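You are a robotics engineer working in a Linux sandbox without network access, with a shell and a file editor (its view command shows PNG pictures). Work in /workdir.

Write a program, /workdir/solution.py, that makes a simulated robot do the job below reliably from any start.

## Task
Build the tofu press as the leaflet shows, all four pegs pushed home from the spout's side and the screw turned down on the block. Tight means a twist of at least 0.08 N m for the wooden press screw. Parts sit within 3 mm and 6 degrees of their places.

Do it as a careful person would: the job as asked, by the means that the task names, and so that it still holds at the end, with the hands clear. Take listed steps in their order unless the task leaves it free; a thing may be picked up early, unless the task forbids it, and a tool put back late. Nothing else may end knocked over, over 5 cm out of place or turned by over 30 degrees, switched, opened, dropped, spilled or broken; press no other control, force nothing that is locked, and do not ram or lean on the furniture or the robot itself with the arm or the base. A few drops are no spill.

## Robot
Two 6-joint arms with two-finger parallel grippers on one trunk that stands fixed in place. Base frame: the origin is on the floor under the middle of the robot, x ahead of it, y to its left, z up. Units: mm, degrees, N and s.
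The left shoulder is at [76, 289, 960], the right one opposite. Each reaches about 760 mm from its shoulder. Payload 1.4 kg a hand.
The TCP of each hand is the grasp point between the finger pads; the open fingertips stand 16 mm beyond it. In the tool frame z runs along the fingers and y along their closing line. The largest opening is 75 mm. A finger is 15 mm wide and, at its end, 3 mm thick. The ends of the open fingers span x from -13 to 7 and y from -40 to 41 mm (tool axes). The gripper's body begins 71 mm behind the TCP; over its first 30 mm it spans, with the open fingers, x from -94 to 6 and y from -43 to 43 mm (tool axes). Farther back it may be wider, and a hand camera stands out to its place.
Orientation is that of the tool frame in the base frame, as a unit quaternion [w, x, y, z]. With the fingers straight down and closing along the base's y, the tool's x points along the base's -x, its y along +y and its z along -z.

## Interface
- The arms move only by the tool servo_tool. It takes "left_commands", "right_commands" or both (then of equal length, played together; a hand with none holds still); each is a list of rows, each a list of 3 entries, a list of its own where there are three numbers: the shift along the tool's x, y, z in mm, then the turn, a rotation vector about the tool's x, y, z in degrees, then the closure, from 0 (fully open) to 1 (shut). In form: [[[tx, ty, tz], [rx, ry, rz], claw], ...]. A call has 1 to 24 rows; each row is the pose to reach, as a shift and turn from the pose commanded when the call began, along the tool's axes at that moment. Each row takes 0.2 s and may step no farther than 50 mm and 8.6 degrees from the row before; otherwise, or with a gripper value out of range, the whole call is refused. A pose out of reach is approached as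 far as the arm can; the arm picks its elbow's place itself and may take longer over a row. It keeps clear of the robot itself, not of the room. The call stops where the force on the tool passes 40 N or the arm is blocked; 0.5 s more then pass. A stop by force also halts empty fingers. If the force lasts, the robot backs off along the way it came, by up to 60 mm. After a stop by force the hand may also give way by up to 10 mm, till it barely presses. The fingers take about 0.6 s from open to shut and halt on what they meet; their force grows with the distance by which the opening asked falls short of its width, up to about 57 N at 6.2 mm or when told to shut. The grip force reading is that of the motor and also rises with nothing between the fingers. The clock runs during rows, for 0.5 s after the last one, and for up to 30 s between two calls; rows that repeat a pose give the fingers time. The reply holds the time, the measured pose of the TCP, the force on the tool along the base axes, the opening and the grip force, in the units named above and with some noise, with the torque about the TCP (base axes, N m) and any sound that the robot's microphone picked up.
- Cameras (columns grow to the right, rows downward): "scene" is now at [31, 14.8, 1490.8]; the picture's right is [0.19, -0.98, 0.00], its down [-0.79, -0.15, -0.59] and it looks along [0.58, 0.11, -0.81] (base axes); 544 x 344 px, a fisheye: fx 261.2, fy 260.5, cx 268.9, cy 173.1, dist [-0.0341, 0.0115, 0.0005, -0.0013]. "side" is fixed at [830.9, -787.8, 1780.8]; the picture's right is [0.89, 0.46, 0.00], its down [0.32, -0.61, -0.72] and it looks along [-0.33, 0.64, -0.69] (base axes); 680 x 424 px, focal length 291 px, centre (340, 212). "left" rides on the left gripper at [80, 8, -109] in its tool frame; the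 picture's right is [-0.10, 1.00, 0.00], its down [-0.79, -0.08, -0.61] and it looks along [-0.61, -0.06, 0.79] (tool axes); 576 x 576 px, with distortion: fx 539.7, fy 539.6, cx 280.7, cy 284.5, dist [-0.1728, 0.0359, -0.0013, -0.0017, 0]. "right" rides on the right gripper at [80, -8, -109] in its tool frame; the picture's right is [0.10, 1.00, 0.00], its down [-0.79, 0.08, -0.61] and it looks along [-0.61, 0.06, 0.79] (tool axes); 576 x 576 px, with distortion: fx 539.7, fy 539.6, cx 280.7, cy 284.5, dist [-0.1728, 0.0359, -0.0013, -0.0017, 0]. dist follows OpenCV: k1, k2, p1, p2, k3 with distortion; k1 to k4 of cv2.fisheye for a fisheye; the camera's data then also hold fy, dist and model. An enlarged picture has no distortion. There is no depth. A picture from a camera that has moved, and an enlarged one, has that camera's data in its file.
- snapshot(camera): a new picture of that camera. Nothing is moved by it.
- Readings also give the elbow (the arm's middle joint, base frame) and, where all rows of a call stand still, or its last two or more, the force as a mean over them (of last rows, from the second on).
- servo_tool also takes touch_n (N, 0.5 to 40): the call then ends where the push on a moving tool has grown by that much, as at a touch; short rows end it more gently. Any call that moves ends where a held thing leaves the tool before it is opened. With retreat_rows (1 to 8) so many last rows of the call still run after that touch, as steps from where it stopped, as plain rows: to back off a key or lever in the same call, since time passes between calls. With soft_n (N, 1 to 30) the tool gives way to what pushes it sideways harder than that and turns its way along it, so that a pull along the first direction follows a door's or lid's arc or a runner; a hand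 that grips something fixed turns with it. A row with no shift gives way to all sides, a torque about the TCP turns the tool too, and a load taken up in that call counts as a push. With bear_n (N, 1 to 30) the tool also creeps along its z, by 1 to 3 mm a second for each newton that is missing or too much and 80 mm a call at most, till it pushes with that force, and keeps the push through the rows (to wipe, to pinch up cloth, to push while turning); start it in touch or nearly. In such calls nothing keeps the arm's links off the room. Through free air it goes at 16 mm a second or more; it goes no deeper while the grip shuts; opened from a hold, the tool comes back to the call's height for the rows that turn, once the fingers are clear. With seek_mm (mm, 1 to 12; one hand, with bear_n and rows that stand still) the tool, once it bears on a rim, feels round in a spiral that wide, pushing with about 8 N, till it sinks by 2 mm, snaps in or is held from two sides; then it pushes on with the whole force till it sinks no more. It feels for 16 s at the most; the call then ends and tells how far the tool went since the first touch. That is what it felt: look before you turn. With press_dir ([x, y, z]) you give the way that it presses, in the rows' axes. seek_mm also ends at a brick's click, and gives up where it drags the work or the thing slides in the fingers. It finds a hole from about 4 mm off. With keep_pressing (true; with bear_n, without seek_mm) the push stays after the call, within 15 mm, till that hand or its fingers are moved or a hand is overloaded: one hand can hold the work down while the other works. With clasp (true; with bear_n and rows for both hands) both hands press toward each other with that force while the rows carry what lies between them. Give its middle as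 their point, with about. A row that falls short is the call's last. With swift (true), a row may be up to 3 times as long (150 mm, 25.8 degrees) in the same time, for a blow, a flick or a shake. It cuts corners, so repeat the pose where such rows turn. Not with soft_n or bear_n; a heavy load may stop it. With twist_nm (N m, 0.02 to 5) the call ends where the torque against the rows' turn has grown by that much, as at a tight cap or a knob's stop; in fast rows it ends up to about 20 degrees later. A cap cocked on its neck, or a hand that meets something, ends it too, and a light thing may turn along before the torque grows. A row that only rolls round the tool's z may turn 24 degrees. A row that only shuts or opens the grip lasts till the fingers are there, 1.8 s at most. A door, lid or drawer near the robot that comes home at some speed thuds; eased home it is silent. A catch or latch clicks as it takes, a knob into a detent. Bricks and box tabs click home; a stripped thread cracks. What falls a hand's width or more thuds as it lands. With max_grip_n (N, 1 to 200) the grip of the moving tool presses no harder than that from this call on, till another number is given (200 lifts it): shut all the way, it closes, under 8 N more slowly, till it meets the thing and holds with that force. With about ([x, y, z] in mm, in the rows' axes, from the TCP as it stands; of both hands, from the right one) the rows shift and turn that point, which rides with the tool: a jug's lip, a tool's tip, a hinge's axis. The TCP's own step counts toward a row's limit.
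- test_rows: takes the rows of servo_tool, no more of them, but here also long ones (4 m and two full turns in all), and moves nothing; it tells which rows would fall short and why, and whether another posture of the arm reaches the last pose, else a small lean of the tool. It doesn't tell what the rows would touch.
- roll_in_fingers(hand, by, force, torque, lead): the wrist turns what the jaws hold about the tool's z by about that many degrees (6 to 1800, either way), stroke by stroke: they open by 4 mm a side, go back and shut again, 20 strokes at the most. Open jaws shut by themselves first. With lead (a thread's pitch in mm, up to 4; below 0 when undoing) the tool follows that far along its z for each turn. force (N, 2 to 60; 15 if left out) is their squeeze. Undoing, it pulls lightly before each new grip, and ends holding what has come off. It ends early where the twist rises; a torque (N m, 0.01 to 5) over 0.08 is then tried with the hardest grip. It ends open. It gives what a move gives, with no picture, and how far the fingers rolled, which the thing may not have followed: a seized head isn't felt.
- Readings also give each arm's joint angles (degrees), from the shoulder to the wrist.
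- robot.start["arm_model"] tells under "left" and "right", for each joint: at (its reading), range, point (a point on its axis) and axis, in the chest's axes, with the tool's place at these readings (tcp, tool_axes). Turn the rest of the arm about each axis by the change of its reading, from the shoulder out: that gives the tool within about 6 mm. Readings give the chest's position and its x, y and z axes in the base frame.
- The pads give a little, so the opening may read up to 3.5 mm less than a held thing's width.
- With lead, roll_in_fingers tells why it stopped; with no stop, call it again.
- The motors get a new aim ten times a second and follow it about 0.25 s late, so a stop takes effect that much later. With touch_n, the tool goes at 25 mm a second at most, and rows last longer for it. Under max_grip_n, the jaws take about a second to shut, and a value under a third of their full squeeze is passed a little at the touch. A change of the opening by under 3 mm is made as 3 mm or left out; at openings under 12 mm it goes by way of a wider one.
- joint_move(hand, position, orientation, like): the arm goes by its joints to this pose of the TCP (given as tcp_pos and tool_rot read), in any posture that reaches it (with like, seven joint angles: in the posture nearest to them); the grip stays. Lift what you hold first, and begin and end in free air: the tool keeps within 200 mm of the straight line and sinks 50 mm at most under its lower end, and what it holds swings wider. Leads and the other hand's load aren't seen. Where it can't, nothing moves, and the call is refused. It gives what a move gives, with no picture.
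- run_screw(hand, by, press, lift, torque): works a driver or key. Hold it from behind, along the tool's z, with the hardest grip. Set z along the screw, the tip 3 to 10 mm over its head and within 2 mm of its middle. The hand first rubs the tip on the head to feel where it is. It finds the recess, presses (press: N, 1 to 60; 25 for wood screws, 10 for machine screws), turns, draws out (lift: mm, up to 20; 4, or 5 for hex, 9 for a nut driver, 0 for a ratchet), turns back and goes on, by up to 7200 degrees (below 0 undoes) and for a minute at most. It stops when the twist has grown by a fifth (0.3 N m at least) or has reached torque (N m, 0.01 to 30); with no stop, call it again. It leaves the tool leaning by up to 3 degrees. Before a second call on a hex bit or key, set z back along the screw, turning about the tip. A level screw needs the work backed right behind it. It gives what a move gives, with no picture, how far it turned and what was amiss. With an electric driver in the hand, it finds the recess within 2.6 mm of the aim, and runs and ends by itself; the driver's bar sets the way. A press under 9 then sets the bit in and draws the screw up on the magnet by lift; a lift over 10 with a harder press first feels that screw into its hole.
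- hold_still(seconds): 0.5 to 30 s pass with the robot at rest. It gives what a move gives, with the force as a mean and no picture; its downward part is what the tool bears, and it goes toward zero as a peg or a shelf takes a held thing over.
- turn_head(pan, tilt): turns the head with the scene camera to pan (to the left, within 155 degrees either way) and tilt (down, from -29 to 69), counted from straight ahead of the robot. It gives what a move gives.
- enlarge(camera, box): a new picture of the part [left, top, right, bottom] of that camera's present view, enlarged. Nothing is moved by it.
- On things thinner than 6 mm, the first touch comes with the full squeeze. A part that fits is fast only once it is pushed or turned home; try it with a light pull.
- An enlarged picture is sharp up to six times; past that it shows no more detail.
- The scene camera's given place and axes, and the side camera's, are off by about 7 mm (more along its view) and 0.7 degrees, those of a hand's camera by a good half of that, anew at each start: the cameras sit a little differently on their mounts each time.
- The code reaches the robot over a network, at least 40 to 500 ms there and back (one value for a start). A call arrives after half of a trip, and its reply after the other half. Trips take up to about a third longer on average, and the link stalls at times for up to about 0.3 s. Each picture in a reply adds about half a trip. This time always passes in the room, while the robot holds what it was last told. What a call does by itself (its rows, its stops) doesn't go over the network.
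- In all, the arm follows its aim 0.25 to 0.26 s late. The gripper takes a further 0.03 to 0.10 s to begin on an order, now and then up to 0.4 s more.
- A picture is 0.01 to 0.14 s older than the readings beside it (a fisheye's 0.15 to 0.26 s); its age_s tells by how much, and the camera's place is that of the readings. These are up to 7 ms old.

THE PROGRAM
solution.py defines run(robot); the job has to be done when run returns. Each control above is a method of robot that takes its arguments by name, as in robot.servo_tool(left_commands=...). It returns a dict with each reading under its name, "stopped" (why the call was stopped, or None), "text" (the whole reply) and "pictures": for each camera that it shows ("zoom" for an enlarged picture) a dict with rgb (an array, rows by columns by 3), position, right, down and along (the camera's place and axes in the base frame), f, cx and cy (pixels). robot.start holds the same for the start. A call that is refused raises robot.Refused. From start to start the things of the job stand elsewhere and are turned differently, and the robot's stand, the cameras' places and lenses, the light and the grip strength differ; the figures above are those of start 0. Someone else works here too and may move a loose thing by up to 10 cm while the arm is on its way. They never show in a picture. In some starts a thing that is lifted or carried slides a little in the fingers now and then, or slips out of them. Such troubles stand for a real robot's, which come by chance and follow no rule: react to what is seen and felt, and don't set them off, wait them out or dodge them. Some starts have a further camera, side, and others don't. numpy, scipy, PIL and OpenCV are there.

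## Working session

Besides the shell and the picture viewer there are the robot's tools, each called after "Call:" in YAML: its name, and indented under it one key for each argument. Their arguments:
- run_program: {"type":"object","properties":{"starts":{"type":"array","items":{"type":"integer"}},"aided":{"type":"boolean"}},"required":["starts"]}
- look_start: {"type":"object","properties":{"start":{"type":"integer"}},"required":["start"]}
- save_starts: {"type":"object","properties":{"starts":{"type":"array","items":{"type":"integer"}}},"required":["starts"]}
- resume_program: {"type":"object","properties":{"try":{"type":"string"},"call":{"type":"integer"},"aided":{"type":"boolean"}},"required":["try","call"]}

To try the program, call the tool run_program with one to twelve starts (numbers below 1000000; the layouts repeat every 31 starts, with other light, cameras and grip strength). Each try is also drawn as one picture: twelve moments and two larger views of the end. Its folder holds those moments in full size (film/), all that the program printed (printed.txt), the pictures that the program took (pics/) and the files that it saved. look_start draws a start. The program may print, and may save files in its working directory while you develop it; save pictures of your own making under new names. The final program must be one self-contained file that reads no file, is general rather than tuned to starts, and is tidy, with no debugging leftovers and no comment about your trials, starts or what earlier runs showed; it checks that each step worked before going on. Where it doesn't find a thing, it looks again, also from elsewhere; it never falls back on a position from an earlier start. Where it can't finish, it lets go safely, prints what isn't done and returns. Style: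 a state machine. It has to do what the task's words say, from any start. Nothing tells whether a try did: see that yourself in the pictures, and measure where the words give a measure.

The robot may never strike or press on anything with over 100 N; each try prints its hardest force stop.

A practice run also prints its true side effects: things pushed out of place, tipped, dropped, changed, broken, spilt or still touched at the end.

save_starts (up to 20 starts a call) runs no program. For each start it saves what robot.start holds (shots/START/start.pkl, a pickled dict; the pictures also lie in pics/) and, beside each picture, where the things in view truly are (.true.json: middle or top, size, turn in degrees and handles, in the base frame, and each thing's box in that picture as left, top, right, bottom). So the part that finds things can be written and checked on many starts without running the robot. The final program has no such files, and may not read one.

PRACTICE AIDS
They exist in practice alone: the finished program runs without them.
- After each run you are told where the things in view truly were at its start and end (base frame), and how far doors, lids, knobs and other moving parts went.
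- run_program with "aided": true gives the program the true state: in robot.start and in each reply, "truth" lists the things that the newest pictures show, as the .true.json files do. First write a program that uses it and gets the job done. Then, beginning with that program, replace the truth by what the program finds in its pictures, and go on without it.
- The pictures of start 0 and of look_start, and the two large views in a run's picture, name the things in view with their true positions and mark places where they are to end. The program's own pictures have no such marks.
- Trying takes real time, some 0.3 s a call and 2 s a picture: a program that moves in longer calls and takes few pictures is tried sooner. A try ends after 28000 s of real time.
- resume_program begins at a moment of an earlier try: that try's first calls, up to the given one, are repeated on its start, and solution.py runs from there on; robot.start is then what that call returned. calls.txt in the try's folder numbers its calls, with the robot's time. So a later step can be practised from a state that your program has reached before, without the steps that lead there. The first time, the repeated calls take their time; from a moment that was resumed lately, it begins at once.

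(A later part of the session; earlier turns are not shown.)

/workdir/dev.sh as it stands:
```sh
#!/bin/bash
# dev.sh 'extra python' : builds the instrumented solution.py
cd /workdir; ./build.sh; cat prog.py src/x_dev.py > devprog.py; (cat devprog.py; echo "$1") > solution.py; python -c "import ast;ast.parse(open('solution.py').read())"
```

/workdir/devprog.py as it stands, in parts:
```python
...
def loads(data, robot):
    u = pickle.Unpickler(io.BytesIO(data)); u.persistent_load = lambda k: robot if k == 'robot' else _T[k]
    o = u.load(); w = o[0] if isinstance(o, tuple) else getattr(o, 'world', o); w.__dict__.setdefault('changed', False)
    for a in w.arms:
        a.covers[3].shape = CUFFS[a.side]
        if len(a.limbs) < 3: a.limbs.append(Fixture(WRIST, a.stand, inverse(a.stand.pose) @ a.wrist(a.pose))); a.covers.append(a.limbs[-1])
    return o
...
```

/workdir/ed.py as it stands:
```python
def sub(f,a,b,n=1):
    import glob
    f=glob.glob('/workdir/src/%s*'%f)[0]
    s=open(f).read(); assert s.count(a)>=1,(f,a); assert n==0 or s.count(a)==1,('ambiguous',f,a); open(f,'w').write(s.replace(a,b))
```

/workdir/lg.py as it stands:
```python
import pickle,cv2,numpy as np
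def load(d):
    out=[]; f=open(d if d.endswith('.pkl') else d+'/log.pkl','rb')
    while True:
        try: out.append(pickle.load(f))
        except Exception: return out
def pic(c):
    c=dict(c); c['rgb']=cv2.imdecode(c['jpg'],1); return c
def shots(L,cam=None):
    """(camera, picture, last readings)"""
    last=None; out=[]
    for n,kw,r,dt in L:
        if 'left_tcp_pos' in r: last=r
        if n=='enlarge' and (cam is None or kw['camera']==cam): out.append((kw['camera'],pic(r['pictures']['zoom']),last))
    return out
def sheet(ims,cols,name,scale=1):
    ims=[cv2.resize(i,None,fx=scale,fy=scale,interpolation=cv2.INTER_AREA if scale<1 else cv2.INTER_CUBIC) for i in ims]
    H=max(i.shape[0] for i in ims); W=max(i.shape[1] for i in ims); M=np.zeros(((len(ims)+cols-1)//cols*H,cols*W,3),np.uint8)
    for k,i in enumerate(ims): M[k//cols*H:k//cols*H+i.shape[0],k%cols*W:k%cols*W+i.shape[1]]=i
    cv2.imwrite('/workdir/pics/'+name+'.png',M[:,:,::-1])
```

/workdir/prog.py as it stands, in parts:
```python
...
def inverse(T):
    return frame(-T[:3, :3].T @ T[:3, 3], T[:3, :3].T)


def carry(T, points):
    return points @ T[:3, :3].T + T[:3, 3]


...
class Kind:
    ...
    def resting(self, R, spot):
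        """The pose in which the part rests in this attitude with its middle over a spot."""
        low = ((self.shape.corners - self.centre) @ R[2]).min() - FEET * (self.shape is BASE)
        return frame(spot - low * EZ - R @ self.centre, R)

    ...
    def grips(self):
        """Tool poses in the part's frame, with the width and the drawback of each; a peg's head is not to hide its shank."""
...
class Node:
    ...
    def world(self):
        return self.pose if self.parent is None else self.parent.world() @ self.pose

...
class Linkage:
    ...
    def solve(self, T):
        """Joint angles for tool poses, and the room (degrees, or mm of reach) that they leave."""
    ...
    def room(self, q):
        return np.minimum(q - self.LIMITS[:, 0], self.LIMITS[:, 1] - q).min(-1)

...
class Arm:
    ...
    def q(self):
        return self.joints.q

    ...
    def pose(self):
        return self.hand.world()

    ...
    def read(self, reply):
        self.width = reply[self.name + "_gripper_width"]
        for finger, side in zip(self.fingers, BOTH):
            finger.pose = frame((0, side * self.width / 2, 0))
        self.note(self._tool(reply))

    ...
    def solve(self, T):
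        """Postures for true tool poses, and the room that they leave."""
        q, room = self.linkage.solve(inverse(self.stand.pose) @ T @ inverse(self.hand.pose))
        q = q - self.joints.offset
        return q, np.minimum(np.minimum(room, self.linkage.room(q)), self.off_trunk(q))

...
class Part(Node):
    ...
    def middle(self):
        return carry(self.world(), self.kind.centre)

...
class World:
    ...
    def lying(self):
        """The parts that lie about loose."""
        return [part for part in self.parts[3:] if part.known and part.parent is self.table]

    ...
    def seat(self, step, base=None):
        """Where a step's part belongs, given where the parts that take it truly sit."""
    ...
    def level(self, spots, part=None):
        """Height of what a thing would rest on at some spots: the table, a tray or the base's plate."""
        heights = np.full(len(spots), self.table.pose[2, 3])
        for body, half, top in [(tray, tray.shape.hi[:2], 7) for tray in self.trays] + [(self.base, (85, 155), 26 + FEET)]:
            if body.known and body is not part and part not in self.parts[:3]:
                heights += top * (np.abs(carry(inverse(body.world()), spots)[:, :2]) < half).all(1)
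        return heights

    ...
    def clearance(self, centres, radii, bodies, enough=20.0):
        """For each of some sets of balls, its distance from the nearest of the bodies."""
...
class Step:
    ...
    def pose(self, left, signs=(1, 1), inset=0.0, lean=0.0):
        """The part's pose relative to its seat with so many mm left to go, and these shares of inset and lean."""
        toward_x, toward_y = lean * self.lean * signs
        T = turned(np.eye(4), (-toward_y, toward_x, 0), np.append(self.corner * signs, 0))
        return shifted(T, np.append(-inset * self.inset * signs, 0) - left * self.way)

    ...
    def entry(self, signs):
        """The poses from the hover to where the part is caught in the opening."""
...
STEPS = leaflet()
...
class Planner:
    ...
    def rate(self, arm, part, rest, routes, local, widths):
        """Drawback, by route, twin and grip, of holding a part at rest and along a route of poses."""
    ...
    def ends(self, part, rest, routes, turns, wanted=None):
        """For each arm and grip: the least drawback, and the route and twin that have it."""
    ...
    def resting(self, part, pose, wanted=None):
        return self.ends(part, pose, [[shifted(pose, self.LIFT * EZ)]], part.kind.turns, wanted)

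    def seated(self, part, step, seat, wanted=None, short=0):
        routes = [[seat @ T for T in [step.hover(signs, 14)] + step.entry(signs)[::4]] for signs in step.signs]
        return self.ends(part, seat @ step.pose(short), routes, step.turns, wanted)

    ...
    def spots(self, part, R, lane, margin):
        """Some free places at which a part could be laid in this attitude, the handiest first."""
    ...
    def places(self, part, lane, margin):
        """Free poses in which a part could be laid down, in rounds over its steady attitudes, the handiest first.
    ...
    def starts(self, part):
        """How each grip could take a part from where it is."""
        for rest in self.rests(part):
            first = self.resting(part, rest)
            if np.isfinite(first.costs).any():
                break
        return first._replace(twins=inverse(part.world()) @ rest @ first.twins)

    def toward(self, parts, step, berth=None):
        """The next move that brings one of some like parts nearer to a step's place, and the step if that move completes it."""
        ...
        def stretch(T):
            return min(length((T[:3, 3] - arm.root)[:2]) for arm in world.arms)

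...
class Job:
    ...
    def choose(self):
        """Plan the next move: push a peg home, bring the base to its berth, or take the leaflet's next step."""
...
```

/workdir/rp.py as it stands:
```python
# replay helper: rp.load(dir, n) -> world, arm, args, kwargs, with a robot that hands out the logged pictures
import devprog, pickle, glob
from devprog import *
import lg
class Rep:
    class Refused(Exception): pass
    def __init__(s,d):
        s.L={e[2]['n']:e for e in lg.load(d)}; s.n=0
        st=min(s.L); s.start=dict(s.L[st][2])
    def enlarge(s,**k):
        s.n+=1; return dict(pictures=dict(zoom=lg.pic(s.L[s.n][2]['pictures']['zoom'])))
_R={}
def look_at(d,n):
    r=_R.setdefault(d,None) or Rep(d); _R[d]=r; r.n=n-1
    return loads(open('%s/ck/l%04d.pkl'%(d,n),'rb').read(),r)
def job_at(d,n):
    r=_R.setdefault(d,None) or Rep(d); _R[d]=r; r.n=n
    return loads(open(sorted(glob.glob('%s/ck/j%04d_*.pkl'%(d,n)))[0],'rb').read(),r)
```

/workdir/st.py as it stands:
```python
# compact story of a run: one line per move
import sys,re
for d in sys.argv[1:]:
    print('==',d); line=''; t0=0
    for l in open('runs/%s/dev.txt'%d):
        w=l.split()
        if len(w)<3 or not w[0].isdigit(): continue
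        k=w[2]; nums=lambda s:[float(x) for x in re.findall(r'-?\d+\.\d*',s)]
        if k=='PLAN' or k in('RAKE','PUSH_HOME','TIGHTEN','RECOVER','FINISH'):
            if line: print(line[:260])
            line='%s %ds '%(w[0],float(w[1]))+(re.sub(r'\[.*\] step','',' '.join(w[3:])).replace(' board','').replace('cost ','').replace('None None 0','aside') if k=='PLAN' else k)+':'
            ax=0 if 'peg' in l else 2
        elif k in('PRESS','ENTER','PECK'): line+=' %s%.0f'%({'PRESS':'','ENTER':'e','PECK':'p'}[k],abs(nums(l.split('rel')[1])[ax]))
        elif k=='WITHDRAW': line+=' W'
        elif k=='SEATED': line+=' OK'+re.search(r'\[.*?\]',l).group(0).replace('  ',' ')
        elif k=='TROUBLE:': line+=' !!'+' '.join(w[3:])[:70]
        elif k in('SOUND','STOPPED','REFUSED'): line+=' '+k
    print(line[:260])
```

```bash
cd /workdir; cat src/20_parts.py
```

```text
# ---------------------------------------------------------------- the kit
# Each part's frame has z up as it sits in the finished press, x away from the spout
# and y along the base. A peg's x runs from its head to its tip.

BOTH = (-1, 1)
GROOVE_X, SLOT_Y, SOCKET_Y = 46.0, 71.0, 125.0
BASE_WEIGHT, FEET, PITCH, PEG_DROOP = 11.0, 3.0, 2.0, 5.0
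CAMERA = vec(80, 0, -109)

BASE = Shape(
    "honey",
    add=[box(85, 155, (0, 26)), box((-108, -85), 13, (6, 19))]
    + [box(20.7, (s * 100.3, s * 149.7), (26, 59)) for s in BOTH],
    cut=[box((s * 39.3, s * 52.7), 95.7, (18, 26)) for s in BOTH]
    + [box(10.7, (s * 107.3, s * 142.7), (18, 59)) for s in BOTH] + [box((-108, 30), 6, (12, 26))],
    rims=[(0, vec(-20.7, s * SOCKET_Y, 43), 4.6, -1) for s in BOTH])
LONG_BOARD = Shape(
    "pale", add=[box(6, 95, (0, 68))], cut=[box(6, (s * 64.3, s * 77.7), (37, 68)) for s in BOTH],
    rims=[(0, vec(6 * s, y, z), 1.7, s) for s in BOTH for y in (-45, -15, 15, 45) for z in (26.3, 46.3)])
END_BOARD = Shape(
    "pale", add=[box(70, 6, (0, 60))], cut=[box((s * 39.3, s * 52.7), 6, (0, 30)) for s in BOTH],
    rims=[(1, vec(x, 6 * s, z), 1.7, s) for s in BOTH for x in (-20, 0, 20) for z in (18.2, 38.2)])
GRATE = Shape("brown", add=[box(39, 64, (0, 16))], cut=[box((s * 7, s * 27), 50, (0, 16)) for s in BOTH])
LID = Shape("pale", add=[box(39, 64, (0, 12)), box(10, 45, (12, 50))],
            rods=[(2, vec(0, 0, 50), 6, 5, 5), (2, vec(0, 0, 56), 3, 5, 3.5)])
BLOCK = Shape("red", rods=[(2, vec(0, 0, 0), 26, 22.6, 22.6)])
UPRIGHT = Shape("brown", add=[box(10, 17, (0, 109)), box(10, 11, (109, 158))],
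                rims=[(0, vec(10 * s, 0, z), 4.7, s) for s in BOTH for z in (25, 136)])
BEAM = Shape("brown", add=[box(21, 150, (0, 22))], cut=[box(10.7, (s * 113.3, s * 136.7), (0, 22)) for s in BOTH],
             rims=[(2, vec(0, 0, 11 + 11 * s), 9.4, s) for s in BOTH])
PEG = Shape("red", rods=[(0, vec(0.5, 0, 0), 19.5, 8.6, 8.6), (0, vec(20, 0, 0), 44, 4.1, 4.1),
                         (0, vec(64, 0, 0), 6, 4.1, 2.7)])
SCREW = Shape("red", add=[box(9, 29, (44, 64))], rounding=3.0,
              rods=[(2, vec(0, 0, 0), 4, 6, 8), (2, vec(0, 0, 4), 40, 8, 8)])


def tray(half):
    return ([box(165, half, (0, 7))] + [box((s * 160.5, s * 165), half, (7, 10)) for s in BOTH]
            + [box(165, (s * (half - 4.5), s * half), (7, 10)) for s in BOTH])


RAIL = box((-98, -88), (-45, 119), (7, 11.1))
RACKS = [(x, 42.3 + s * 25) for x in (-30, 25) for s in BOTH] + [(x, s * 50 - 3) for x in (80, 135) for s in BOTH]
RACK_BLOCKS, RACK_HEIGHT = np.array([(x + s * 11.35, y, 13) for x, y in RACKS for s in BOTH]), 14.0
LEFT_TRAY = Shape(
    "green", add=tray(132.5) + [box((-125, -89), (-105.5, -69.5), (7, 26.3)), RAIL]
    + [box((x + s * 7.7, x + s * 15), (y - 9, y + 9), (7, 21)) for x, y in RACKS for s in BOTH],
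    rims=[(2, vec(-107, -87.4, 26.3), 9.8, 1)])
RIGHT_TRAY = Shape("green", add=tray(127.5))


def leaflet_room(wings):
    """The room that the leaflet may take up behind the base's first place; beside the base it begins farther back."""
    return Shape("paper", add=[box((front + 0.2 * z, 320), half, (z, z + 50))
                               for z in range(0, 300, 50) for front, half in ((108, 170), (max(wings, 108), 240))])


class Finger(Shape):
    """A wedge whose pad is the plane y = 0 and which thickens toward one side."""
    PROFILE = np.array([(-52, -92, 24.0), (-42, -69, 20.3), (-31, -49, 15.8), (-10, -27, 7.5), (3, -16, 5.2), (16, -5, 2.6)])
    OUTLINE = np.array([(6.95, 22.87, -48.05), (6.9, 15.34, -29.98), (6.78, 7.61, -11.28), (6.52, 4.52, 6.94),
                        (6.84, 2.6, 16.09), (6.19, 0.03, 15.93), (-4.15, 0.01, 15.92), (-16.35, 0.05, 2.72),
                        (-26.76, 0.72, -8.88), (-43.4, 1.86, -27.2)])

    def __init__(self, side):
        z, back, thick = self.PROFILE.T
        levels = np.linspace(z[0], z[-1], 13)
        add = [box((np.interp(a, z, back), 7), (0, side * np.interp(a, z, thick)), (a, b))
               for a, b in zip(levels, levels[1:])]
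        super().__init__("finger", add + [box((-94, 9), (0, side * 25), (-71, z[0]))])
        line, rows = self.OUTLINE * (1, side, 1), []
        for a, b in zip(line, line[1:]):
            share = np.arange(0.75, length(b - a), self.STEP)[:, None] / length(b - a)
            outward = unit(np.cross(a - CAMERA, b - a)) * side
            rows.append(self._rows(a + share * (b - a), unit(b - a), outward, outward, 1))
        self.edges = np.vstack(rows)

    def outline(self, eye):
        return self.edges.copy()


FINGERS = [Finger(side) for side in BOTH]
PALM = Shape("finger", add=[box((-94, 11), 60, (-110, -60))])
CUFFS = {side: Shape("finger", rods=[(2, vec(-44, 0, -250), 160, 34, 34)],
                     add=[box((-10, 35), (4 * side, -8 * side), (-123, -113)), box((35, 72), (0, -12 * side), (-123, -113)),
                          box((72, 102), (5 * side, -22 * side), (-134, -104))]) for side in BOTH}
WRIST = Shape("finger", add=[box((-104, 30), 36, 36)])
WRIST_BALLS = np.array([(-80, 13 * s, 13 * t, 26) for s in BOTH for t in BOTH] + [(-50, 0, 0, 40), (0, 0, -74, 42)], float)
LIMB = Shape("finger", rods=[(2, vec(0, 0, -35), 330, 42, 42)])


@functools.lru_cache(64)
def hand_balls(width):
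    """Balls (centre and radius, in the tool's frame) that stand for a hand with this opening."""
    z, back, thick = Finger.PROFILE.T
    balls = []
    for level in (14.7, 10, 5, 0, -6, -13, -21, -30, -40):
        rear, radius = np.interp(level, z, back), np.interp(level, z, thick) / 2
        for x in np.linspace(rear + radius, 7 - radius, int((7 - rear) / (5 + radius)) + 2):
            balls += [(x, s * (width / 2 + radius), level, radius) for s in BOTH]
    balls += [(x, s * (width / 2 + 11), -60, 15) for x in (-84, -62, -42, -22, -2) for s in BOTH]
    balls += [(x, y, -84, 18) for x in (-82, -56, -30, -5) for y in (-32, 0, 32)]
    balls += [(-44, 0, level, 40) for level in (-115, -150, -185, -220)]
    return np.array(balls + [(20, 0, -115, 26), (50, 0, -120, 28), (86, -12, -118, 30), (86, 12, -118, 30)])


class Kind:
    """A shape with its weight, the axes that may be up when it rests, its symmetry and the places to grip it.

    A pinch is (point, closing axis, width); the hand may come to it from any side that the part leaves free.
    """

    def __init__(self, name, shape, ups=(EZ,), spin=(2, 1), weight=0.0, pinches=(), depths=(0, 6, 11), yaws=range(0, 360, 10)):
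        self.name, self.shape, self.weight, self.pinches, self.depths = name, shape, weight, pinches, depths
        self.centre = (shape.lo + shape.hi) / 2
        axis, count = spin
        self.turns = np.array([turned(np.eye(4), EYE[axis] * 360 * k / count, self.centre) for k in range(count)])
        self.attitudes, self.balls = self._attitudes(ups, yaws), self._fill(shape)
        self.probes = shape.corners if count < 3 else self.centre + (shape.corners[[0, -1]] - self.centre) * EYE[axis]

    def _attitudes(self, ups, yaws):
        """The rotations that bring one of these axes up, less those that look like an earlier one."""
        found = []
        for up, yaw in itertools.product(ups, yaws):
            R = turn(yaw * EZ) @ turn(np.degrees(np.arccos(up[2])) * unit(np.cross(up, EZ) + 1e-8 * EX))
            twins = (R @ self.turns[:, :3, :3])[:, None]
            if not found or np.abs(twins - found).max((2, 3)).min() > 0.14 * (len(self.turns) > 2) + 1e-3:
                found.append(R)
        return found

    def leanings(self):
        """Attitudes in which a fallen part may be propped up: rolled about its length, or with an end raised."""
        thin, wide, long = EYE[np.argsort(self.shape.hi - self.shape.lo)]
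        ups = [turn(roll * long) @ thin for roll in range(0, 360, 15)]
        ups += [turn(roll * long) @ turn(pitch * wide) @ thin for roll in (0, 180) for pitch in (-28, -14, 14, 28)]
        return self._attitudes(unit(np.array(ups)), range(0, 360, 10))

    @staticmethod
    def _fill(shape):
        """Balls that stand for the part: large ones inside it, and points along its edges."""
        grid = np.stack(np.meshgrid(*[np.linspace(a + 4, b - 4, int((b - a) / 9) + 2) for a, b in zip(shape.lo, shape.hi)]), -1)
        inner = np.c_[grid.reshape(-1, 3), -shape.distance(grid.reshape(-1, 3))]
        inner, rim = inner[inner[:, 3] > 3], shape.edges[shape.edges[:, 13] % 7 == 0, :3]
        return np.vstack([inner[::len(inner) // 60 + 1], np.c_[rim, np.zeros(len(rim))]])

    def resting(self, R, spot):
        """The pose in which the part rests in this attitude with its middle over a spot."""
        low = ((self.shape.corners - self.centre) @ R[2]).min() - FEET * (self.shape is BASE)
        return frame(spot - low * EZ - R @ self.centre, R)

    def apart(self, a, b):
        """How far the part's corners are from one pose to another, or to the nearest that looks like it."""
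        corners = np.c_[self.shape.corners, np.ones(8)].T
        return np.abs((a @ self.turns - b) @ corners).max((1, 2)).min()

    def steady(self, R):
        """Whether the part may be left in this attitude."""
        return self.name in ("long board", "end board", "upright", "beam") and R[2, 2] > -0.5 or R[2] @ self.attitudes[0][2] > 0.9

    def grips(self):
        """Tool poses in the part's frame, with the width and the drawback of each; a peg's head is not to hide its shank."""
        poses, widths, costs = [], [], []
        for point, axis, width in self.pinches:
            balls = hand_balls(width + 7)
            for sign, angle, depth in itertools.product(BOTH, range(0, 360, 10), self.depths):
                along = turn(EYE[axis] * angle)[:, (axis + 1) % 3]
                T = frame(point - depth * along, np.c_[np.cross(sign * EYE[axis], along), sign * EYE[axis], along])
                if all((self.shape.distance(carry(T, balls[:, :3] - back * EZ)) - balls[:, 3]).min() > 1 for back in (0, 12, 25)):
                    end_on = np.degrees(np.arccos(-unit(carry(T, CAMERA) - point)[0])) if self.shape is PEG else 90
                    poses.append(T)
                    widths.append(width)
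                    costs.append(0.12 * depth + 0.015 * length(point - self.centre) + 5 * (width > 60)
                                 + 4 * max(1 - (end_on / 26) ** 2, 0))
        return np.array(poses), np.array(widths), np.array(costs)


SQUARE = range(-24, 25, 3)
KINDS = [
    Kind("left tray", LEFT_TRAY, yaws=SQUARE),
    Kind("right tray", RIGHT_TRAY, yaws=SQUARE),
    Kind("base", BASE, pinches=[(vec(0, s * SOCKET_Y, 46), 1, 49.4) for s in BOTH], yaws=SQUARE),
    Kind("beam", BEAM, (EZ, EX), (2, 2), 1.7, [(vec(0, y, 12), 0, 42) for y in (0, 25)] + [(vec(0, 25, 11), 2, 22)]),
    Kind("grate", GRATE, (EZ,), (2, 2), 0.8, [(vec(0, y, 8), 0, 14) for y in (0, 14)] + [(vec(0, 57, 8), 1, 14)]),
    Kind("upright", UPRIGHT, (EX, EY, EZ), (2, 2), 0.6,
         [(vec(0, 0, z), 1, 34) for z in (60, 85)] + [(vec(0, 0, z), 0, 20) for z in (65, 95)]),
    Kind("lid", LID, (EZ,), (2, 2), 1.2, [(vec(0, y, 36), 0, 20) for y in (0, 20)]),
    Kind("long board", LONG_BOARD, (EZ, EX, -EZ), (2, 2), 0.9,
         [(vec(0, 86.35, 55), 1, 17.3), (vec(0, 0, 52), 0, 12), (vec(0, 35, 52), 0, 12), (vec(0, 0, 34), 2, 68)]),
    Kind("end board", END_BOARD, (EZ, EY, -EZ), (2, 2), 0.55,
         [(vec(x, 0, 46), 1, 12) for x in (0, 18)] + [(vec(61.35, 0, 12), 0, 17.3), (vec(0, 0, 30), 2, 60)]),
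    Kind("screw", SCREW, (EX, EZ, -EZ), (2, 2), 0.2, [(vec(0, 0, 54), 1, 57), (vec(0, 0, 54), 0, 17)]),
    Kind("block", BLOCK, (EZ,), (2, 18), 0.3, [(vec(0, 0, 14), 0, 45.2)]),
    Kind("peg", PEG, (EZ, EX), (0, 24), 0.05, [(vec(11, 0, 0), 1, 16)], (11, 13.5))]
KIND = {kind.name: kind for kind in KINDS}
```

```bash
cd /workdir; python - <<'E'
from ed import sub
sub('60',"""        spots = spots[np.ptp(world.level((spots[:, None] + grid).reshape(-1, 3)).reshape(len(spots), -1), axis=1) < 1]
""","""        spots = spots[np.ptp(world.level((spots[:, None] + grid).reshape(-1, 3)).reshape(len(spots), len(grid)), axis=1) < 1]
""")
E
./dev.sh 'STOP = lambda job: job.troubles >= 9 or job.world.robot.clock > 3200'
cat > j7.py <<'E'
from rp import *
import glob,re
for d in sorted(glob.glob('runs/02[34]_*')):
    for l in open(d+'/dev.txt'):
        if 'PLAN end board' in l and 'step 2' in l:
            n=int(l.split()[0]); job=loads(open(d+'/ck/j%04d_fetch.pkl'%n,'rb').read(),None); m=job.move; s=job.step; w=job.world
            B=w.base.world(); balls=w.base.kind.balls
            gaps=[w.clearance(carry(B,balls[:,:3])[None],balls[:,3],[t],100.)[0] for t in w.trays]
            e=job.planner.seated(m.part,s,w.seat(s)); grips=m.part.kind.grips[0]
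            out=[]
            for k in (0,1):
                best=[]
                for g in np.flatnonzero(np.isfinite(e.costs[k])):
                    sg=s.signs[e.routes[k,g]]
                    P=np.array([w.seat(s)@T@e.twins[k,g]@grips[g] for T in s.entry(sg)+[s.pose(0)]])
                    best.append((round(float(w.arms[k].solve(P)[1].min())),round(float(e.costs[k,g]+m.part.kind.grips[2][g]),1),round(float(np.degrees(np.arccos(-P[-1,2,2]))))))
                out.append((min(best,key=lambda b:b[1]),max(best)) if best else None)
            print(d[5:],'base',B[:2,3].round(),'gaps',np.round(gaps),'edge %.0f'%np.polyval(w.edge,B[1,3]),out); break
E
python j7.py
```

```text
023_start110 base [463. -48.] gaps [46. 13.] edge 337 [((21, 0.3, 40), (50, 2.2, 50)), ((33, 0.2, 10), (62, 0.2, 30))]
023_start20 base [463.  22.] gaps [18. 60.] edge 284 [((42, 0.2, 30), (44, 0.4, 30)), ((36, 0.2, 20), (66, 0.4, 40))]
023_start21 base [463. -59.] gaps [75. 24.] edge 316 [((20, 1.4, 60), (31, 4.6, 60)), ((26, 0.2, 10), (66, 0.4, 40))]
023_start22 base [474. -93.] gaps [30. 44.] edge 229 [((19, 1.6, 60), (23, 2.6, 60)), ((32, 0.2, 10), (64, 0.2, 30))]
023_start23 base [463. -87.] gaps [32. 24.] edge 284 [((15, 1.3, 50), (39, 5.1, 60)), ((34, 0.2, 10), (63, 1.0, 30))]
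023_start24 base [469. -54.] gaps [56. 16.] edge 337 [((46, 0.5, 50), (49, 1.9, 50)), ((21, 0.2, 10), (65, 1.1, 40))]
023_start25 base [474. -88.] gaps [35. 28.] edge 238 [((17, 2.0, 60), (20, 2.9, 60)), ((34, 0.2, 10), (64, 1.0, 30))]
023_start26 base [469. -50.] gaps [33. 38.] edge 252 [((42, 0.5, 50), (44, 1.9, 50)), ((32, 0.2, 10), (62, 0.2, 30))]
023_start27 base [470. -78.] gaps [65. 19.] edge 337 [((25, 0.6, 50), (43, 1.5, 60)), ((33, 0.2, 10), (64, 0.2, 30))]
023_start28 base [464. -60.] gaps [48. 27.] edge 289 [((31, 0.6, 50), (43, 2.1, 50)), ((32, 0.2, 10), (62, 0.2, 30))]
023_start29 base [465.  21.] gaps [22. 53.] edge 343 [((42, 0.2, 30), (54, 1.9, 50)), ((24, 0.2, 10), (66, 0.4, 40))]
023_start30 base [465. -86.] gaps [41. 40.] edge 325 [((17, 1.8, 60), (20, 2.9, 60)), ((34, 0.2, 10), (64, 0.8, 30))]
024_start124 base [468. -79.] gaps [34. 35.] edge 346 [((13, 1.5, 50), (35, 2.9, 60)), ((31, 0.2, 10), (62, 0.2, 30))]
024_start125 base [462. -61.] gaps [66. 13.] edge 279 [((25, 0.8, 50), (42, 2.8, 60)), ((32, 0.2, 10), (63, 0.2, 30))]
024_start126 base [467. -90.] gaps [24. 35.] edge 271 [((21, 1.6, 60), (33, 4.2, 60)), ((32, 0.2, 10), (63, 0.2, 30))]
024_start127 base [468.  19.] gaps [17. 47.] edge 335 [((32, 0.2, 30), (51, 1.1, 40)), ((23, 0.2, 10), (63, 1.7, 40))]
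024_start128 base [467.  25.] gaps [17. 60.] edge 330 [((26, 0.2, 20), (56, 1.3, 50)), ((35, 0.2, 20), (64, 0.4, 40))]
024_start129 base [464. -88.] gaps [28. 42.] edge 291 [((27, 2.0, 60), (36, 4.6, 60)), ((30, 0.2, 10), (62, 0.2, 30))]
024_start130 base [ 468. -145.] gaps [25. 31.] edge 235 [None, ((33, 0.2, 10), (63, 0.7, 30))]
024_start131 base [468.  28.] gaps [18. 57.] edge 279 [((42, 0.2, 30), (45, 1.9, 50)), ((23, 0.2, 10), (66, 1.7, 40))]
024_start132 base [466.  57.] gaps [33. 39.] edge 316 [((19, 0.2, 20), (60, 0.6, 50)), ((32, 0.2, 20), (62, 2.0, 40))]
024_start133 base [466. -61.] gaps [59. 15.] edge 322 [((25, 1.7, 60), (29, 2.6, 60)), ((32, 0.2, 10), (63, 0.2, 30))]
024_start134 base [466. -57.] gaps [46. 22.] edge 272 [((21, 0.5, 50), (43, 2.4, 60)), ((26, 0.2, 10), (66, 0.4, 40))]
024_start30 base [467. -86.] gaps [40. 40.] edge 324 [((13, 2.2, 60), (16, 2.9, 60)), ((34, 0.2, 10), (64, 1.0, 30))]
```

```bash
cd /workdir; cat j4.py; python j4.py 2>&1 | tail -50 | cut -c1-170
```

```text
# least room along the whole entry at the start of each fit, as held
from rp import *
import glob,rp
out=[]
for d in sorted(glob.glob('runs/023_*')):
    for p in sorted(glob.glob(d+'/ck/j*_fit.pkl')):
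        job=loads(open(p,'rb').read(),None); f=Fitting(job.hands,job.move,job.step); m=job.move; s=job.step
        out.append((float(m.arm.solve(np.array([f.tool(T) for T in s.entry(m.signs)+[s.pose(m.short)]]))[1].min()),d[9:],p[-12:-8],m.part.name))
print(len(out)); print(*sorted(out)[:12],sep='\n')
173
(-0.9534033890530509, 'start30', '0152', 'end board')
(9.209956258330578, 'start110', '0321', 'peg')
(10.455802451386148, 'start29', '0274', 'grate')
(10.733897213691733, 'start21', '0630', 'screw')
(12.181961285196678, 'start28', '0132', 'end board')
(12.835851869110286, 'start26', '0131', 'end board')
(13.669336208385744, 'start24', '0128', 'end board')
(13.734756373454843, 'start21', '0191', 'grate')
(14.862289061941524, 'start24', '0198', 'grate')
(15.186534852206933, 'start27', '0155', 'end board')
(15.53847091063983, 'start23', '0133', 'end board')
(15.913325428769028, 'start22', '0471', 'beam')
```

```bash
cd /workdir; python - <<'E'
from ed import sub
sub('60','''    def rate(self, arm, part, rest, routes, local, widths):
        """Drawback, by route, twin and grip, of holding a part at rest and along a route of poses."""
''','''    def rate(self, arm, part, rest, routes, local, widths, care=0.0):
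        """Drawback, by route, twin and grip, of holding a part at rest and along a route of poses.

        An arm that is nearly stretched moves coarsely, which counts by the care that the work needs.
        """
''')
sub('60','''        costs[(room < 6.5''','''        costs += care * np.maximum(50 - q[..., 2], 0)
        costs[(room < 6.5''')
sub('60','''    def ends(self, part, rest, routes, turns, wanted=None):''','''    def ends(self, part, rest, routes, turns, wanted=None, care=0.0):''')
sub('60','''turns[:, None] @ grips[chosen], widths[chosen])''','''turns[:, None] @ grips[chosen], widths[chosen], care)''')
sub('60','''routes, step.turns, wanted)''','''routes, step.turns, wanted, 0.5 if step.crossing else 0.1)''')
sub('60','''        costs = [5 * max(14 - room, 0) + 0.3 * abs(T[1, 3] - now[1, 3]) + max(stretch(T) - 470, 0) for T, room in zip(poses, free)]''',
'''        costs = [5 * max(18 - room, 0) + 0.3 * abs(T[1, 3] - now[1, 3]) + abs(stretch(T) - 470) for T, room in zip(poses, free)]''')
E
./dev.sh 'STOP = lambda job: job.troubles >= 9 or job.world.robot.clock > 3200'
cat > j8.py <<'E'
from rp import *
import glob,re,time,io,contextlib
for d in sorted(glob.glob('runs/02[34]_*')):
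    for l in open(d+'/dev.txt'):
        if 'PLAN end board' in l and 'step 2' in l:
            n=int(l.split()[0]); job=loads(open(d+'/ck/j%04d_fetch.pkl'%n,'rb').read(),None); s=job.step; w=job.world
            t=time.time(); m,st=job.planner.toward([p for p in w.lying() if p.kind is s.kind],s)
            if st:
                P=np.array([w.seat(s)@T@m.end@m.grip for T in s.entry(m.signs)+[s.pose(0)]]); q,room=m.arm.solve(P)
                print(d[5:],m.arm.name,'cost %.1f room %.0f elbow %.0f'%(m.cost,room.min(),q[:,2].min()),'z',P[-1,:3,2].round(1),'at',(inverse(w.seat(s))@P[-1])[:3,3].round(),'%.1fs'%(time.time()-t))
            else: print(d[5:],'ASIDE',m.arm.name,'%.1f'%m.cost,m.end[:3,3].round(),'%.1fs'%(time.time()-t))
            break
E
python j8.py
```

```text
023_start110 left cost 2.9 room 21 elbow 46 z [ 0.6 -0.  -0.8] at [-0.  0. 46.] 0.5s
023_start20 left cost 0.2 room 42 elbow 63 z [ 0.5 -0.  -0.9] at [-0.  0. 46.] 0.2s
023_start21 left cost 3.7 room 22 elbow 47 z [ 0.9  0.  -0.5] at [13. -0. 49.] 0.1s
023_start22 right cost 2.2 room 44 elbow 121 z [ 0.8 -0.  -0.6] at [-8.  0. 53.] 0.2s
023_start23 left cost 7.8 room 15 elbow 41 z [ 0.8 -0.  -0.6] at [-0. -0. 46.] 0.2s
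023_start24 left cost 0.8 room 35 elbow 56 z [ 0.8 -0.1 -0.6] at [18.  0. 46.] 0.1s
023_start25 right cost 4.2 room 41 elbow 129 z [ 0.8  0.  -0.6] at [-8.  0. 53.] 0.2s
023_start26 left cost 2.7 room 32 elbow 55 z [ 0.8  0.  -0.6] at [18.  0. 46.] 0.2s
023_start27 left cost 6.9 room 18 elbow 43 z [ 0.8 -0.  -0.6] at [13.  0. 50.] 0.1s
023_start28 left cost 2.9 room 31 elbow 53 z [ 0.8 -0.  -0.6] at [18. -0. 46.] 0.1s
023_start29 left cost 0.2 room 42 elbow 63 z [ 0.5 -0.  -0.9] at [ 0.  0. 46.] 0.1s
023_start30 left cost 5.2 room 20 elbow 46 z [ 0.9  0.  -0.5] at [ 8. -0. 51.] 0.1s
024_start124 left cost 8.4 room 13 elbow 40 z [ 0.8 -0.  -0.6] at [ 0.  0. 46.] 0.1s
024_start125 left cost 6.9 room 18 elbow 44 z [ 0.8  0.  -0.6] at [13.  0. 50.] 0.1s
024_start126 left cost 3.3 room 26 elbow 50 z [ 0.9 -0.  -0.5] at [ 8.  0. 52.] 0.1s
024_start127 left cost 0.2 room 32 elbow 55 z [ 0.5 -0.  -0.9] at [ 0. -0. 46.] 0.1s
024_start128 left cost 0.2 room 26 elbow 51 z [ 0.3 -0.  -0.9] at [ 0.  0. 46.] 0.2s
024_start129 left cost 4.0 room 29 elbow 52 z [ 0.9  0.  -0.5] at [13.  0. 49.] 0.1s
024_start130 right cost 1.9 room 40 elbow 131 z [ 0.8  0.  -0.6] at [-5. -0. 50.] 0.2s
024_start131 left cost 0.2 room 42 elbow 61 z [ 0.5 -0.  -0.9] at [ 0. -0. 46.] 0.2s
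024_start132 left cost 0.2 room 46 elbow 67 z [ 0.5 -0.  -0.9] at [-0. -0. 46.] 0.2s
024_start133 ASIDE left 3.4 [488. 500. 739.] 4.2s
024_start134 ASIDE left 2.4 [500. 500. 740.] 4.2s
024_start30 left cost 7.1 room 16 elbow 43 z [ 0.9  0.  -0.5] at [ 8. -0. 51.] 0.1s
```

```bash
cd /workdir; python st.py 024_start30 | tail -22; ls runs/024_start30/ck | grep '^j' | tail -22 | tr '\n' ' '; grep -n "TROUBLE\|reshape\|out of reach" runs/024_start30/dev.txt | head
```

```text
== 024_start30
22 64s block left 2.7 w45  aside:
44 105s screw left 6.6 w57  aside:
64 150s base left 1.9 w49  aside:
77 174s long left 1.3 w17  0 (-1, -1) 0: e2 1 OK[ 0.2 -0.2 0.5]
101 207s long left 1.5 w17  1 (1, -1) 0: e2 1 OK[-0.2 0.2 0.4]
125 241s end left 3.7 w12  aside:
143 275s end left 3.5 w12  2 (1, 1) 0: e54 46 32 24 15 2 1 OK[-0.1 -0.1 0.3]
174 317s end left 0.5 w12  3 (1, 1) 0: e54 43 31 25 21 11 1 OK[-0.4 0.7 0.5]
203 359s grate right 3.8 w14  4 (-1, -1) 0: e50 39 20 2 0 OK[-0.6 -0.2 -0.3]
232 409s lid right 0.1 w20  5 (-1, -1) 0: e35 26 9 1 OK[-0.3 0.3 -1. ]
259 457s block left 1.3 w45  6 (1, 1) 0: e5 1 OK[-0.6 0. -0.8]
285 500s RECOVER: !!BUG Traceback (most recent call last):
295 511s RECOVER: !!BUG Traceback (most recent call last):
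301 511s RECOVER: !!BUG Traceback (most recent call last):
307 511s RECOVER: !!BUG Traceback (most recent call last):
313 511s RECOVER: !!BUG Traceback (most recent call last):
319 511s RECOVER: !!BUG Traceback (most recent call last):
325 511s RECOVER: !!BUG Traceback (most recent call last):
331 511s RECOVER: !!the upright is out of reach
337 511s RECOVER: !!BUG Traceback (most recent call last):
j0301_choose.pkl j0301_recover.pkl j0305_inspect.pkl j0307_choose.pkl j0307_recover.pkl j0311_inspect.pkl j0313_choose.pkl j0313_recover.pkl j0317_inspect.pkl j0319_choose.pkl j0319_recover.pkl j0323_inspect.pkl j0325_choose.pkl j0325_recover.pkl j0329_inspect.pkl j0331_choose.pkl j0331_recover.pkl j0335_inspect.pkl j0337_choose.pkl j0337_recover.pkl j0341_inspect.pkl j0343_choose.pkl 373: 295  511.1 TROUBLE: BUG Traceback (most recent call last):
389:    spots = spots[np.ptp(world.level((spots[:, None] + grid).reshape(-1, 3)).reshape(len(spots), -1), axis=1) < 1]
391:ValueError: cannot reshape array of size 0 into shape (0,newaxis)
393: 295  511.1 TROUBLE
401: 301  511.1 TROUBLE: BUG Traceback (most recent call last):
417:    spots = spots[np.ptp(world.level((spots[:, None] + grid).reshape(-1, 3)).reshape(len(spots), -1), axis=1) < 1]
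419:ValueError: cannot reshape array of size 0 into shape (0,newaxis)
421: 301  511.1 TROUBLE
429: 307  511.1 TROUBLE: BUG Traceback (most recent call last):
445:    spots = spots[np.ptp(world.level((spots[:, None] + grid).reshape(-1, 3)).reshape(len(spots), -1), axis=1) < 1]
```

```bash
cd /workdir; cat > j9.py <<'E'
from rp import *
import time
for n in (285,295,301,307,325,337):
    job=loads(open('runs/024_start30/ck/j%04d_choose.pkl'%n,'rb').read(),None); w=job.world
    ups=[p for p in w.lying() if p.name=='upright']
    print(n,[p.middle.round() for p in ups],[[np.isfinite(job.planner.starts(p).costs[k]).sum() for k in (0,1)] for p in ups])
    t=time.time()
    try:
        s=job.choose(); m=job.move
        print('  ',s, (m.arm.name,m.part.name,round(m.cost,1),m.end[:3,3].round(),job.step is not None) if isinstance(m,Move) else m and (m[0].name,m[1].middle.round(),m[3].round()),'%.1fs'%(time.time()-t))
    except Trouble as e: print('  T',e,'%.1fs'%(time.time()-t))
E
python j9.py; python st.py 023_start30 | head -20; grep -l RAKE runs/*/dev.txt | tail
```

```text
285 [array([ 634., -363.,  757.]), array([ 573., -371.,  757.])] [[np.int64(0), np.int64(0)], [np.int64(0), np.int64(32)]]
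   recover None 0.0s
295 [array([ 634., -363.,  757.]), array([ 572., -370.,  757.])] [[np.int64(0), np.int64(0)], [np.int64(0), np.int64(32)]]
  T the upright is out of reach 3.3s
301 [array([ 634., -363.,  757.]), array([ 572., -371.,  757.])] [[np.int64(0), np.int64(0)], [np.int64(0), np.int64(32)]]
  T the upright is out of reach 2.7s
307 [array([ 634., -364.,  757.]), array([ 572., -371.,  757.])] [[np.int64(0), np.int64(0)], [np.int64(0), np.int64(32)]]
  T the upright is out of reach 2.3s
325 [array([ 634., -363.,  757.]), array([ 572., -370.,  757.])] [[np.int64(0), np.int64(0)], [np.int64(0), np.int64(32)]]
  T the upright is out of reach 2.1s
337 [array([ 634., -363.,  758.]), array([ 572., -370.,  758.])] [[np.int64(0), np.int64(0)], [np.int64(0), np.int64(32)]]
  T the upright is out of reach 2.5s
== 023_start30
22 62s block left 2.7 w45  aside:
41 98s screw left 6.6 w57  aside:
61 143s base left 1.9 w49  aside:
76 169s long left 1.3 w17  0 (-1, -1) 0: e2 0 OK[-0.  0.2 0.2]
101 203s long left 1.5 w17  1 (1, -1) 0: e1 1 OK[-0.  0.4 0.4]
125 237s end left 3.7 w12  aside:
143 269s end left 3.5 w12  2 (1, 1) 0: e68 33 W e40 27 W e45 40 W e26 26 W !!the end board does not go in
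195 348s RECOVER: SOUND
205 369s RECOVER: !!no long board is found
215 376s RECOVER: !!no long board is found
222 376s RECOVER: !!no long board is found
229 376s RECOVER: !!no long board is found
236 376s RECOVER: !!no long board is found
243 376s RECOVER: !!no long board is found
250 376s RECOVER: !!no long board is found
257 376s RECOVER: !!no long board is found
runs/023_start29/dev.txt
runs/024_start124/dev.txt
runs/024_start125/dev.txt
runs/024_start126/dev.txt
runs/024_start127/dev.txt
runs/024_start128/dev.txt
runs/024_start129/dev.txt
runs/024_start131/dev.txt
runs/024_start132/dev.txt
runs/024_start134/dev.txt
```

```bash
cd /workdir; ls runs/024_start30/ runs/024_start30/film | head -40; ls runs/024_start30/pics | tail -5; cat sh.py
```

```text
runs/024_start30/:
calls.txt
ck
dev.txt
film
film.png
log.pkl
ov
pics
printed.txt
solution.py

runs/024_start30/film:
00_0s.png
01_46s.png
02_78s.png
03_96s.png
04_130s.png
05_170s.png
06_215s.png
07_266s.png
08_329s.png
09_389s.png
10_490s.png
11_621s.png
381_zoom.png
382_zoom.json
382_zoom.png
383_zoom.json
383_zoom.png
import sys,cv2,lg
d=sys.argv[1]; cols=int(sys.argv[2]); sc=float(sys.argv[3])
import glob
ims=[cv2.imread(sorted(glob.glob('runs/%s/ov/%04d*.jpg'%(d,int(n))))[0])[:,:,::-1] for n in sys.argv[4:]]
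ims=[cv2.resize(i,None,fx=576/i.shape[0],fy=576/i.shape[0],interpolation=cv2.INTER_AREA) for i in ims]
lg.sheet(ims,cols,'m',sc)
```

View /workdir/runs/024_start30/film.png

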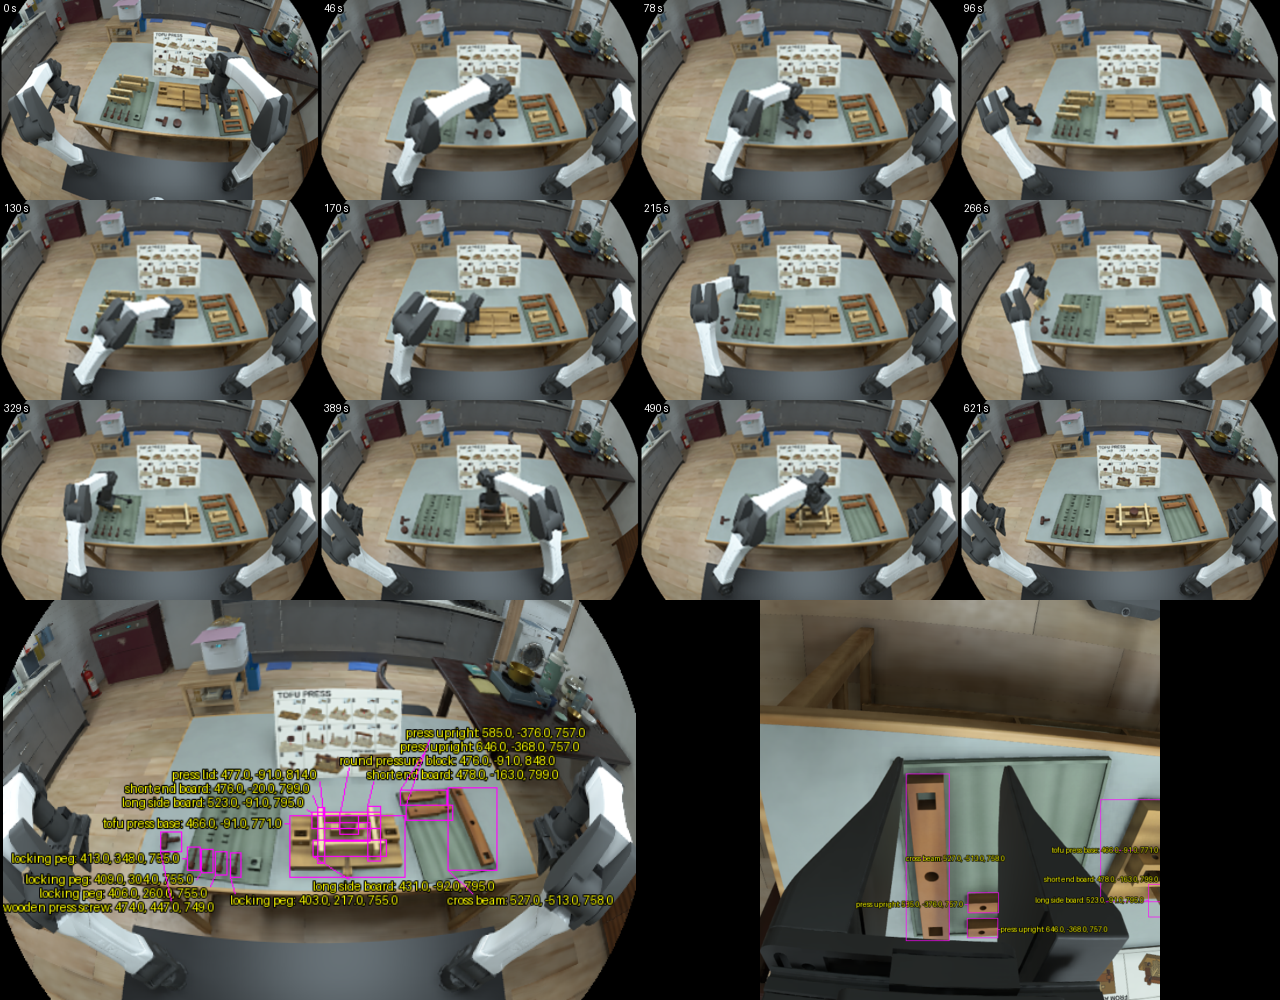

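```bash
cd /workdir; cat > j10.py <<'E'
from rp import *
import time
job=loads(open('runs/024_start30/ck/j0295_choose.pkl','rb').read(),None); w=job.world; P=job.planner
up=min((p for p in w.lying() if p.name=='upright'),key=lambda p:p.middle[0])
grips,widths,dr=up.kind.grips
print(up.world().round(2))
first=P.starts(up)
for si in (7,8):
    s=STEPS[si]; e=P.seated(up,s,w.seat(s))
    print(si,[np.isfinite(e.costs[k]).sum() for k in (0,1)],[(np.isfinite(e.costs[k])&np.isfinite(first.costs[1])).sum() for k in (0,1)])
    if si==7:
        on=e.costs
        for k in (0,1):
            print(k,[(grips[g][:3,3].round().tolist(),grips[g][:3,2].round(1).tolist(),int(widths[g]),round(float(e.costs[k,g]),1)) for g in np.argsort(e.costs[k])[:8] if np.isfinite(e.costs[k,g])])
print('first',[(grips[g][:3,3].round().tolist(),grips[g][:3,2].round(1).tolist(),int(widths[g]),round(float(first.costs[1,g]),1)) for g in np.argsort(first.costs[1])[:32:3]])
lane=P.lane(); print(lane, w.top.reshape(-1,2).round().tolist() if len(w.top)<30 else len(w.top))
for margin in (15,7):
    n=0
    for poses in P.places(up,lane,margin):
        for pose in poses:
            there=P.resting(up,pose); n+=1
            a=np.isfinite(there.costs+first.costs).sum(); b=np.isfinite(there.costs+on).sum(1)
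            if a or b.any(): print(margin,carry(pose,up.kind.centre).round(),pose[:3,2].round(1),pose[2,:3].round(),a,b)
    print(n)
E
python j10.py | cut -c1-700 | head -70
```

```text
[[   0.    -1.     0.1  563.7]
 [  -0.    -0.1   -1.  -292. ]
 [   1.     0.    -0.   757.4]
 [   0.     0.     0.     1. ]]
7 [np.int64(96), np.int64(58)] [np.int64(0), np.int64(0)]
0 [([0.0, 4.0, 105.0], [0.0, -0.3, -0.9], 20, 0.0), ([0.0, 6.0, 105.0], [0.0, -0.5, -0.9], 20, 0.0), ([0.0, -6.0, 105.0], [0.0, 0.5, -0.9], 20, 0.0), ([0.0, 0.0, 95.0], [0.0, 0.6, -0.8], 20, 0.0), ([0.0, -4.0, 100.0], [0.0, 0.6, -0.8], 20, 0.0), ([0.0, -7.0, 103.0], [0.0, 0.6, -0.8], 20, 0.0), ([0.0, -4.0, 105.0], [0.0, 0.3, -0.9], 20, 0.0), ([-3.0, 0.0, 90.0], [0.5, 0.0, -0.9], 34, 0.0)]
1 [([0.0, 6.0, 105.0], [0.0, -0.5, -0.9], 20, 0.0), ([0.0, -6.0, 105.0], [0.0, 0.5, -0.9], 20, 0.0), ([0.0, -7.0, 103.0], [0.0, 0.6, -0.8], 20, 0.0), ([0.0, -4.0, 100.0], [0.0, 0.6, -0.8], 20, 0.0), ([-5.0, 0.0, 95.0], [0.5, 0.0, -0.9], 34, 0.0), ([-4.0, 0.0, 90.0], [0.6, 0.0, -0.8], 34, 0.0), ([-7.0, 0.0, 93.0], [0.6, 0.0, -0.8], 34, 0.0), ([-3.0, 0.0, 90.0], [0.5, 0.0, -0.9], 34, 0.0)]
8 [np.int64(2), np.int64(126)] [np.int64(0), np.int64(0)]
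first [([-11.0, 0.0, 60.0], [1.0, 0.0, 0.0], 34, 0.0), ([-11.0, 0.0, 85.0], [1.0, 0.0, 0.0], 34, 0.3), ([-11.0, 0.0, 83.0], [1.0, 0.0, 0.2], 34, 0.4), ([-11.0, 0.0, 58.0], [1.0, 0.0, 0.2], 34, 0.5), ([-10.0, 0.0, 81.0], [0.9, 0.0, 0.3], 34, 0.7), ([10.0, 0.0, 56.0], [-0.9, 0.0, 0.3], 34, 0.9), ([10.0, 0.0, 80.0], [-0.9, 0.0, 0.5], 34, 1.0), ([-11.0, 0.0, 62.0], [1.0, 0.0, -0.2], 34, 1.1), ([10.0, 0.0, 54.0], [-0.9, 0.0, 0.5], 34, 1.2), ([10.0, 0.0, 80.0], [-0.9, 0.0, 0.5], 34, 1.2), ([11.0, 0.0, 87.0], [-1.0, 0.0, -0.2], 34, 2.0)]
(np.float64(-257.61842425530233), np.float64(86.38157574469764), np.float64(566.3695066016551)) [[236.0, -724.0], [230.0, -721.0], [221.0, -712.0], [212.0, -693.0], [212.0, -687.0], [215.0, -681.0], [224.0, -666.0], [255.0, -617.0], [396.0, -395.0], [628.0, -32.0], [717.0, 109.0], [724.0, 118.0], [727.0, 121.0], [730.0, 106.0], [730.0, 78.0], [723.0, 66.0], [714.0, 50.0], [575.0, -176.0], [350.0, -541.0], [264.0, -681.0], [239.0, -721.0]]
0
0
```

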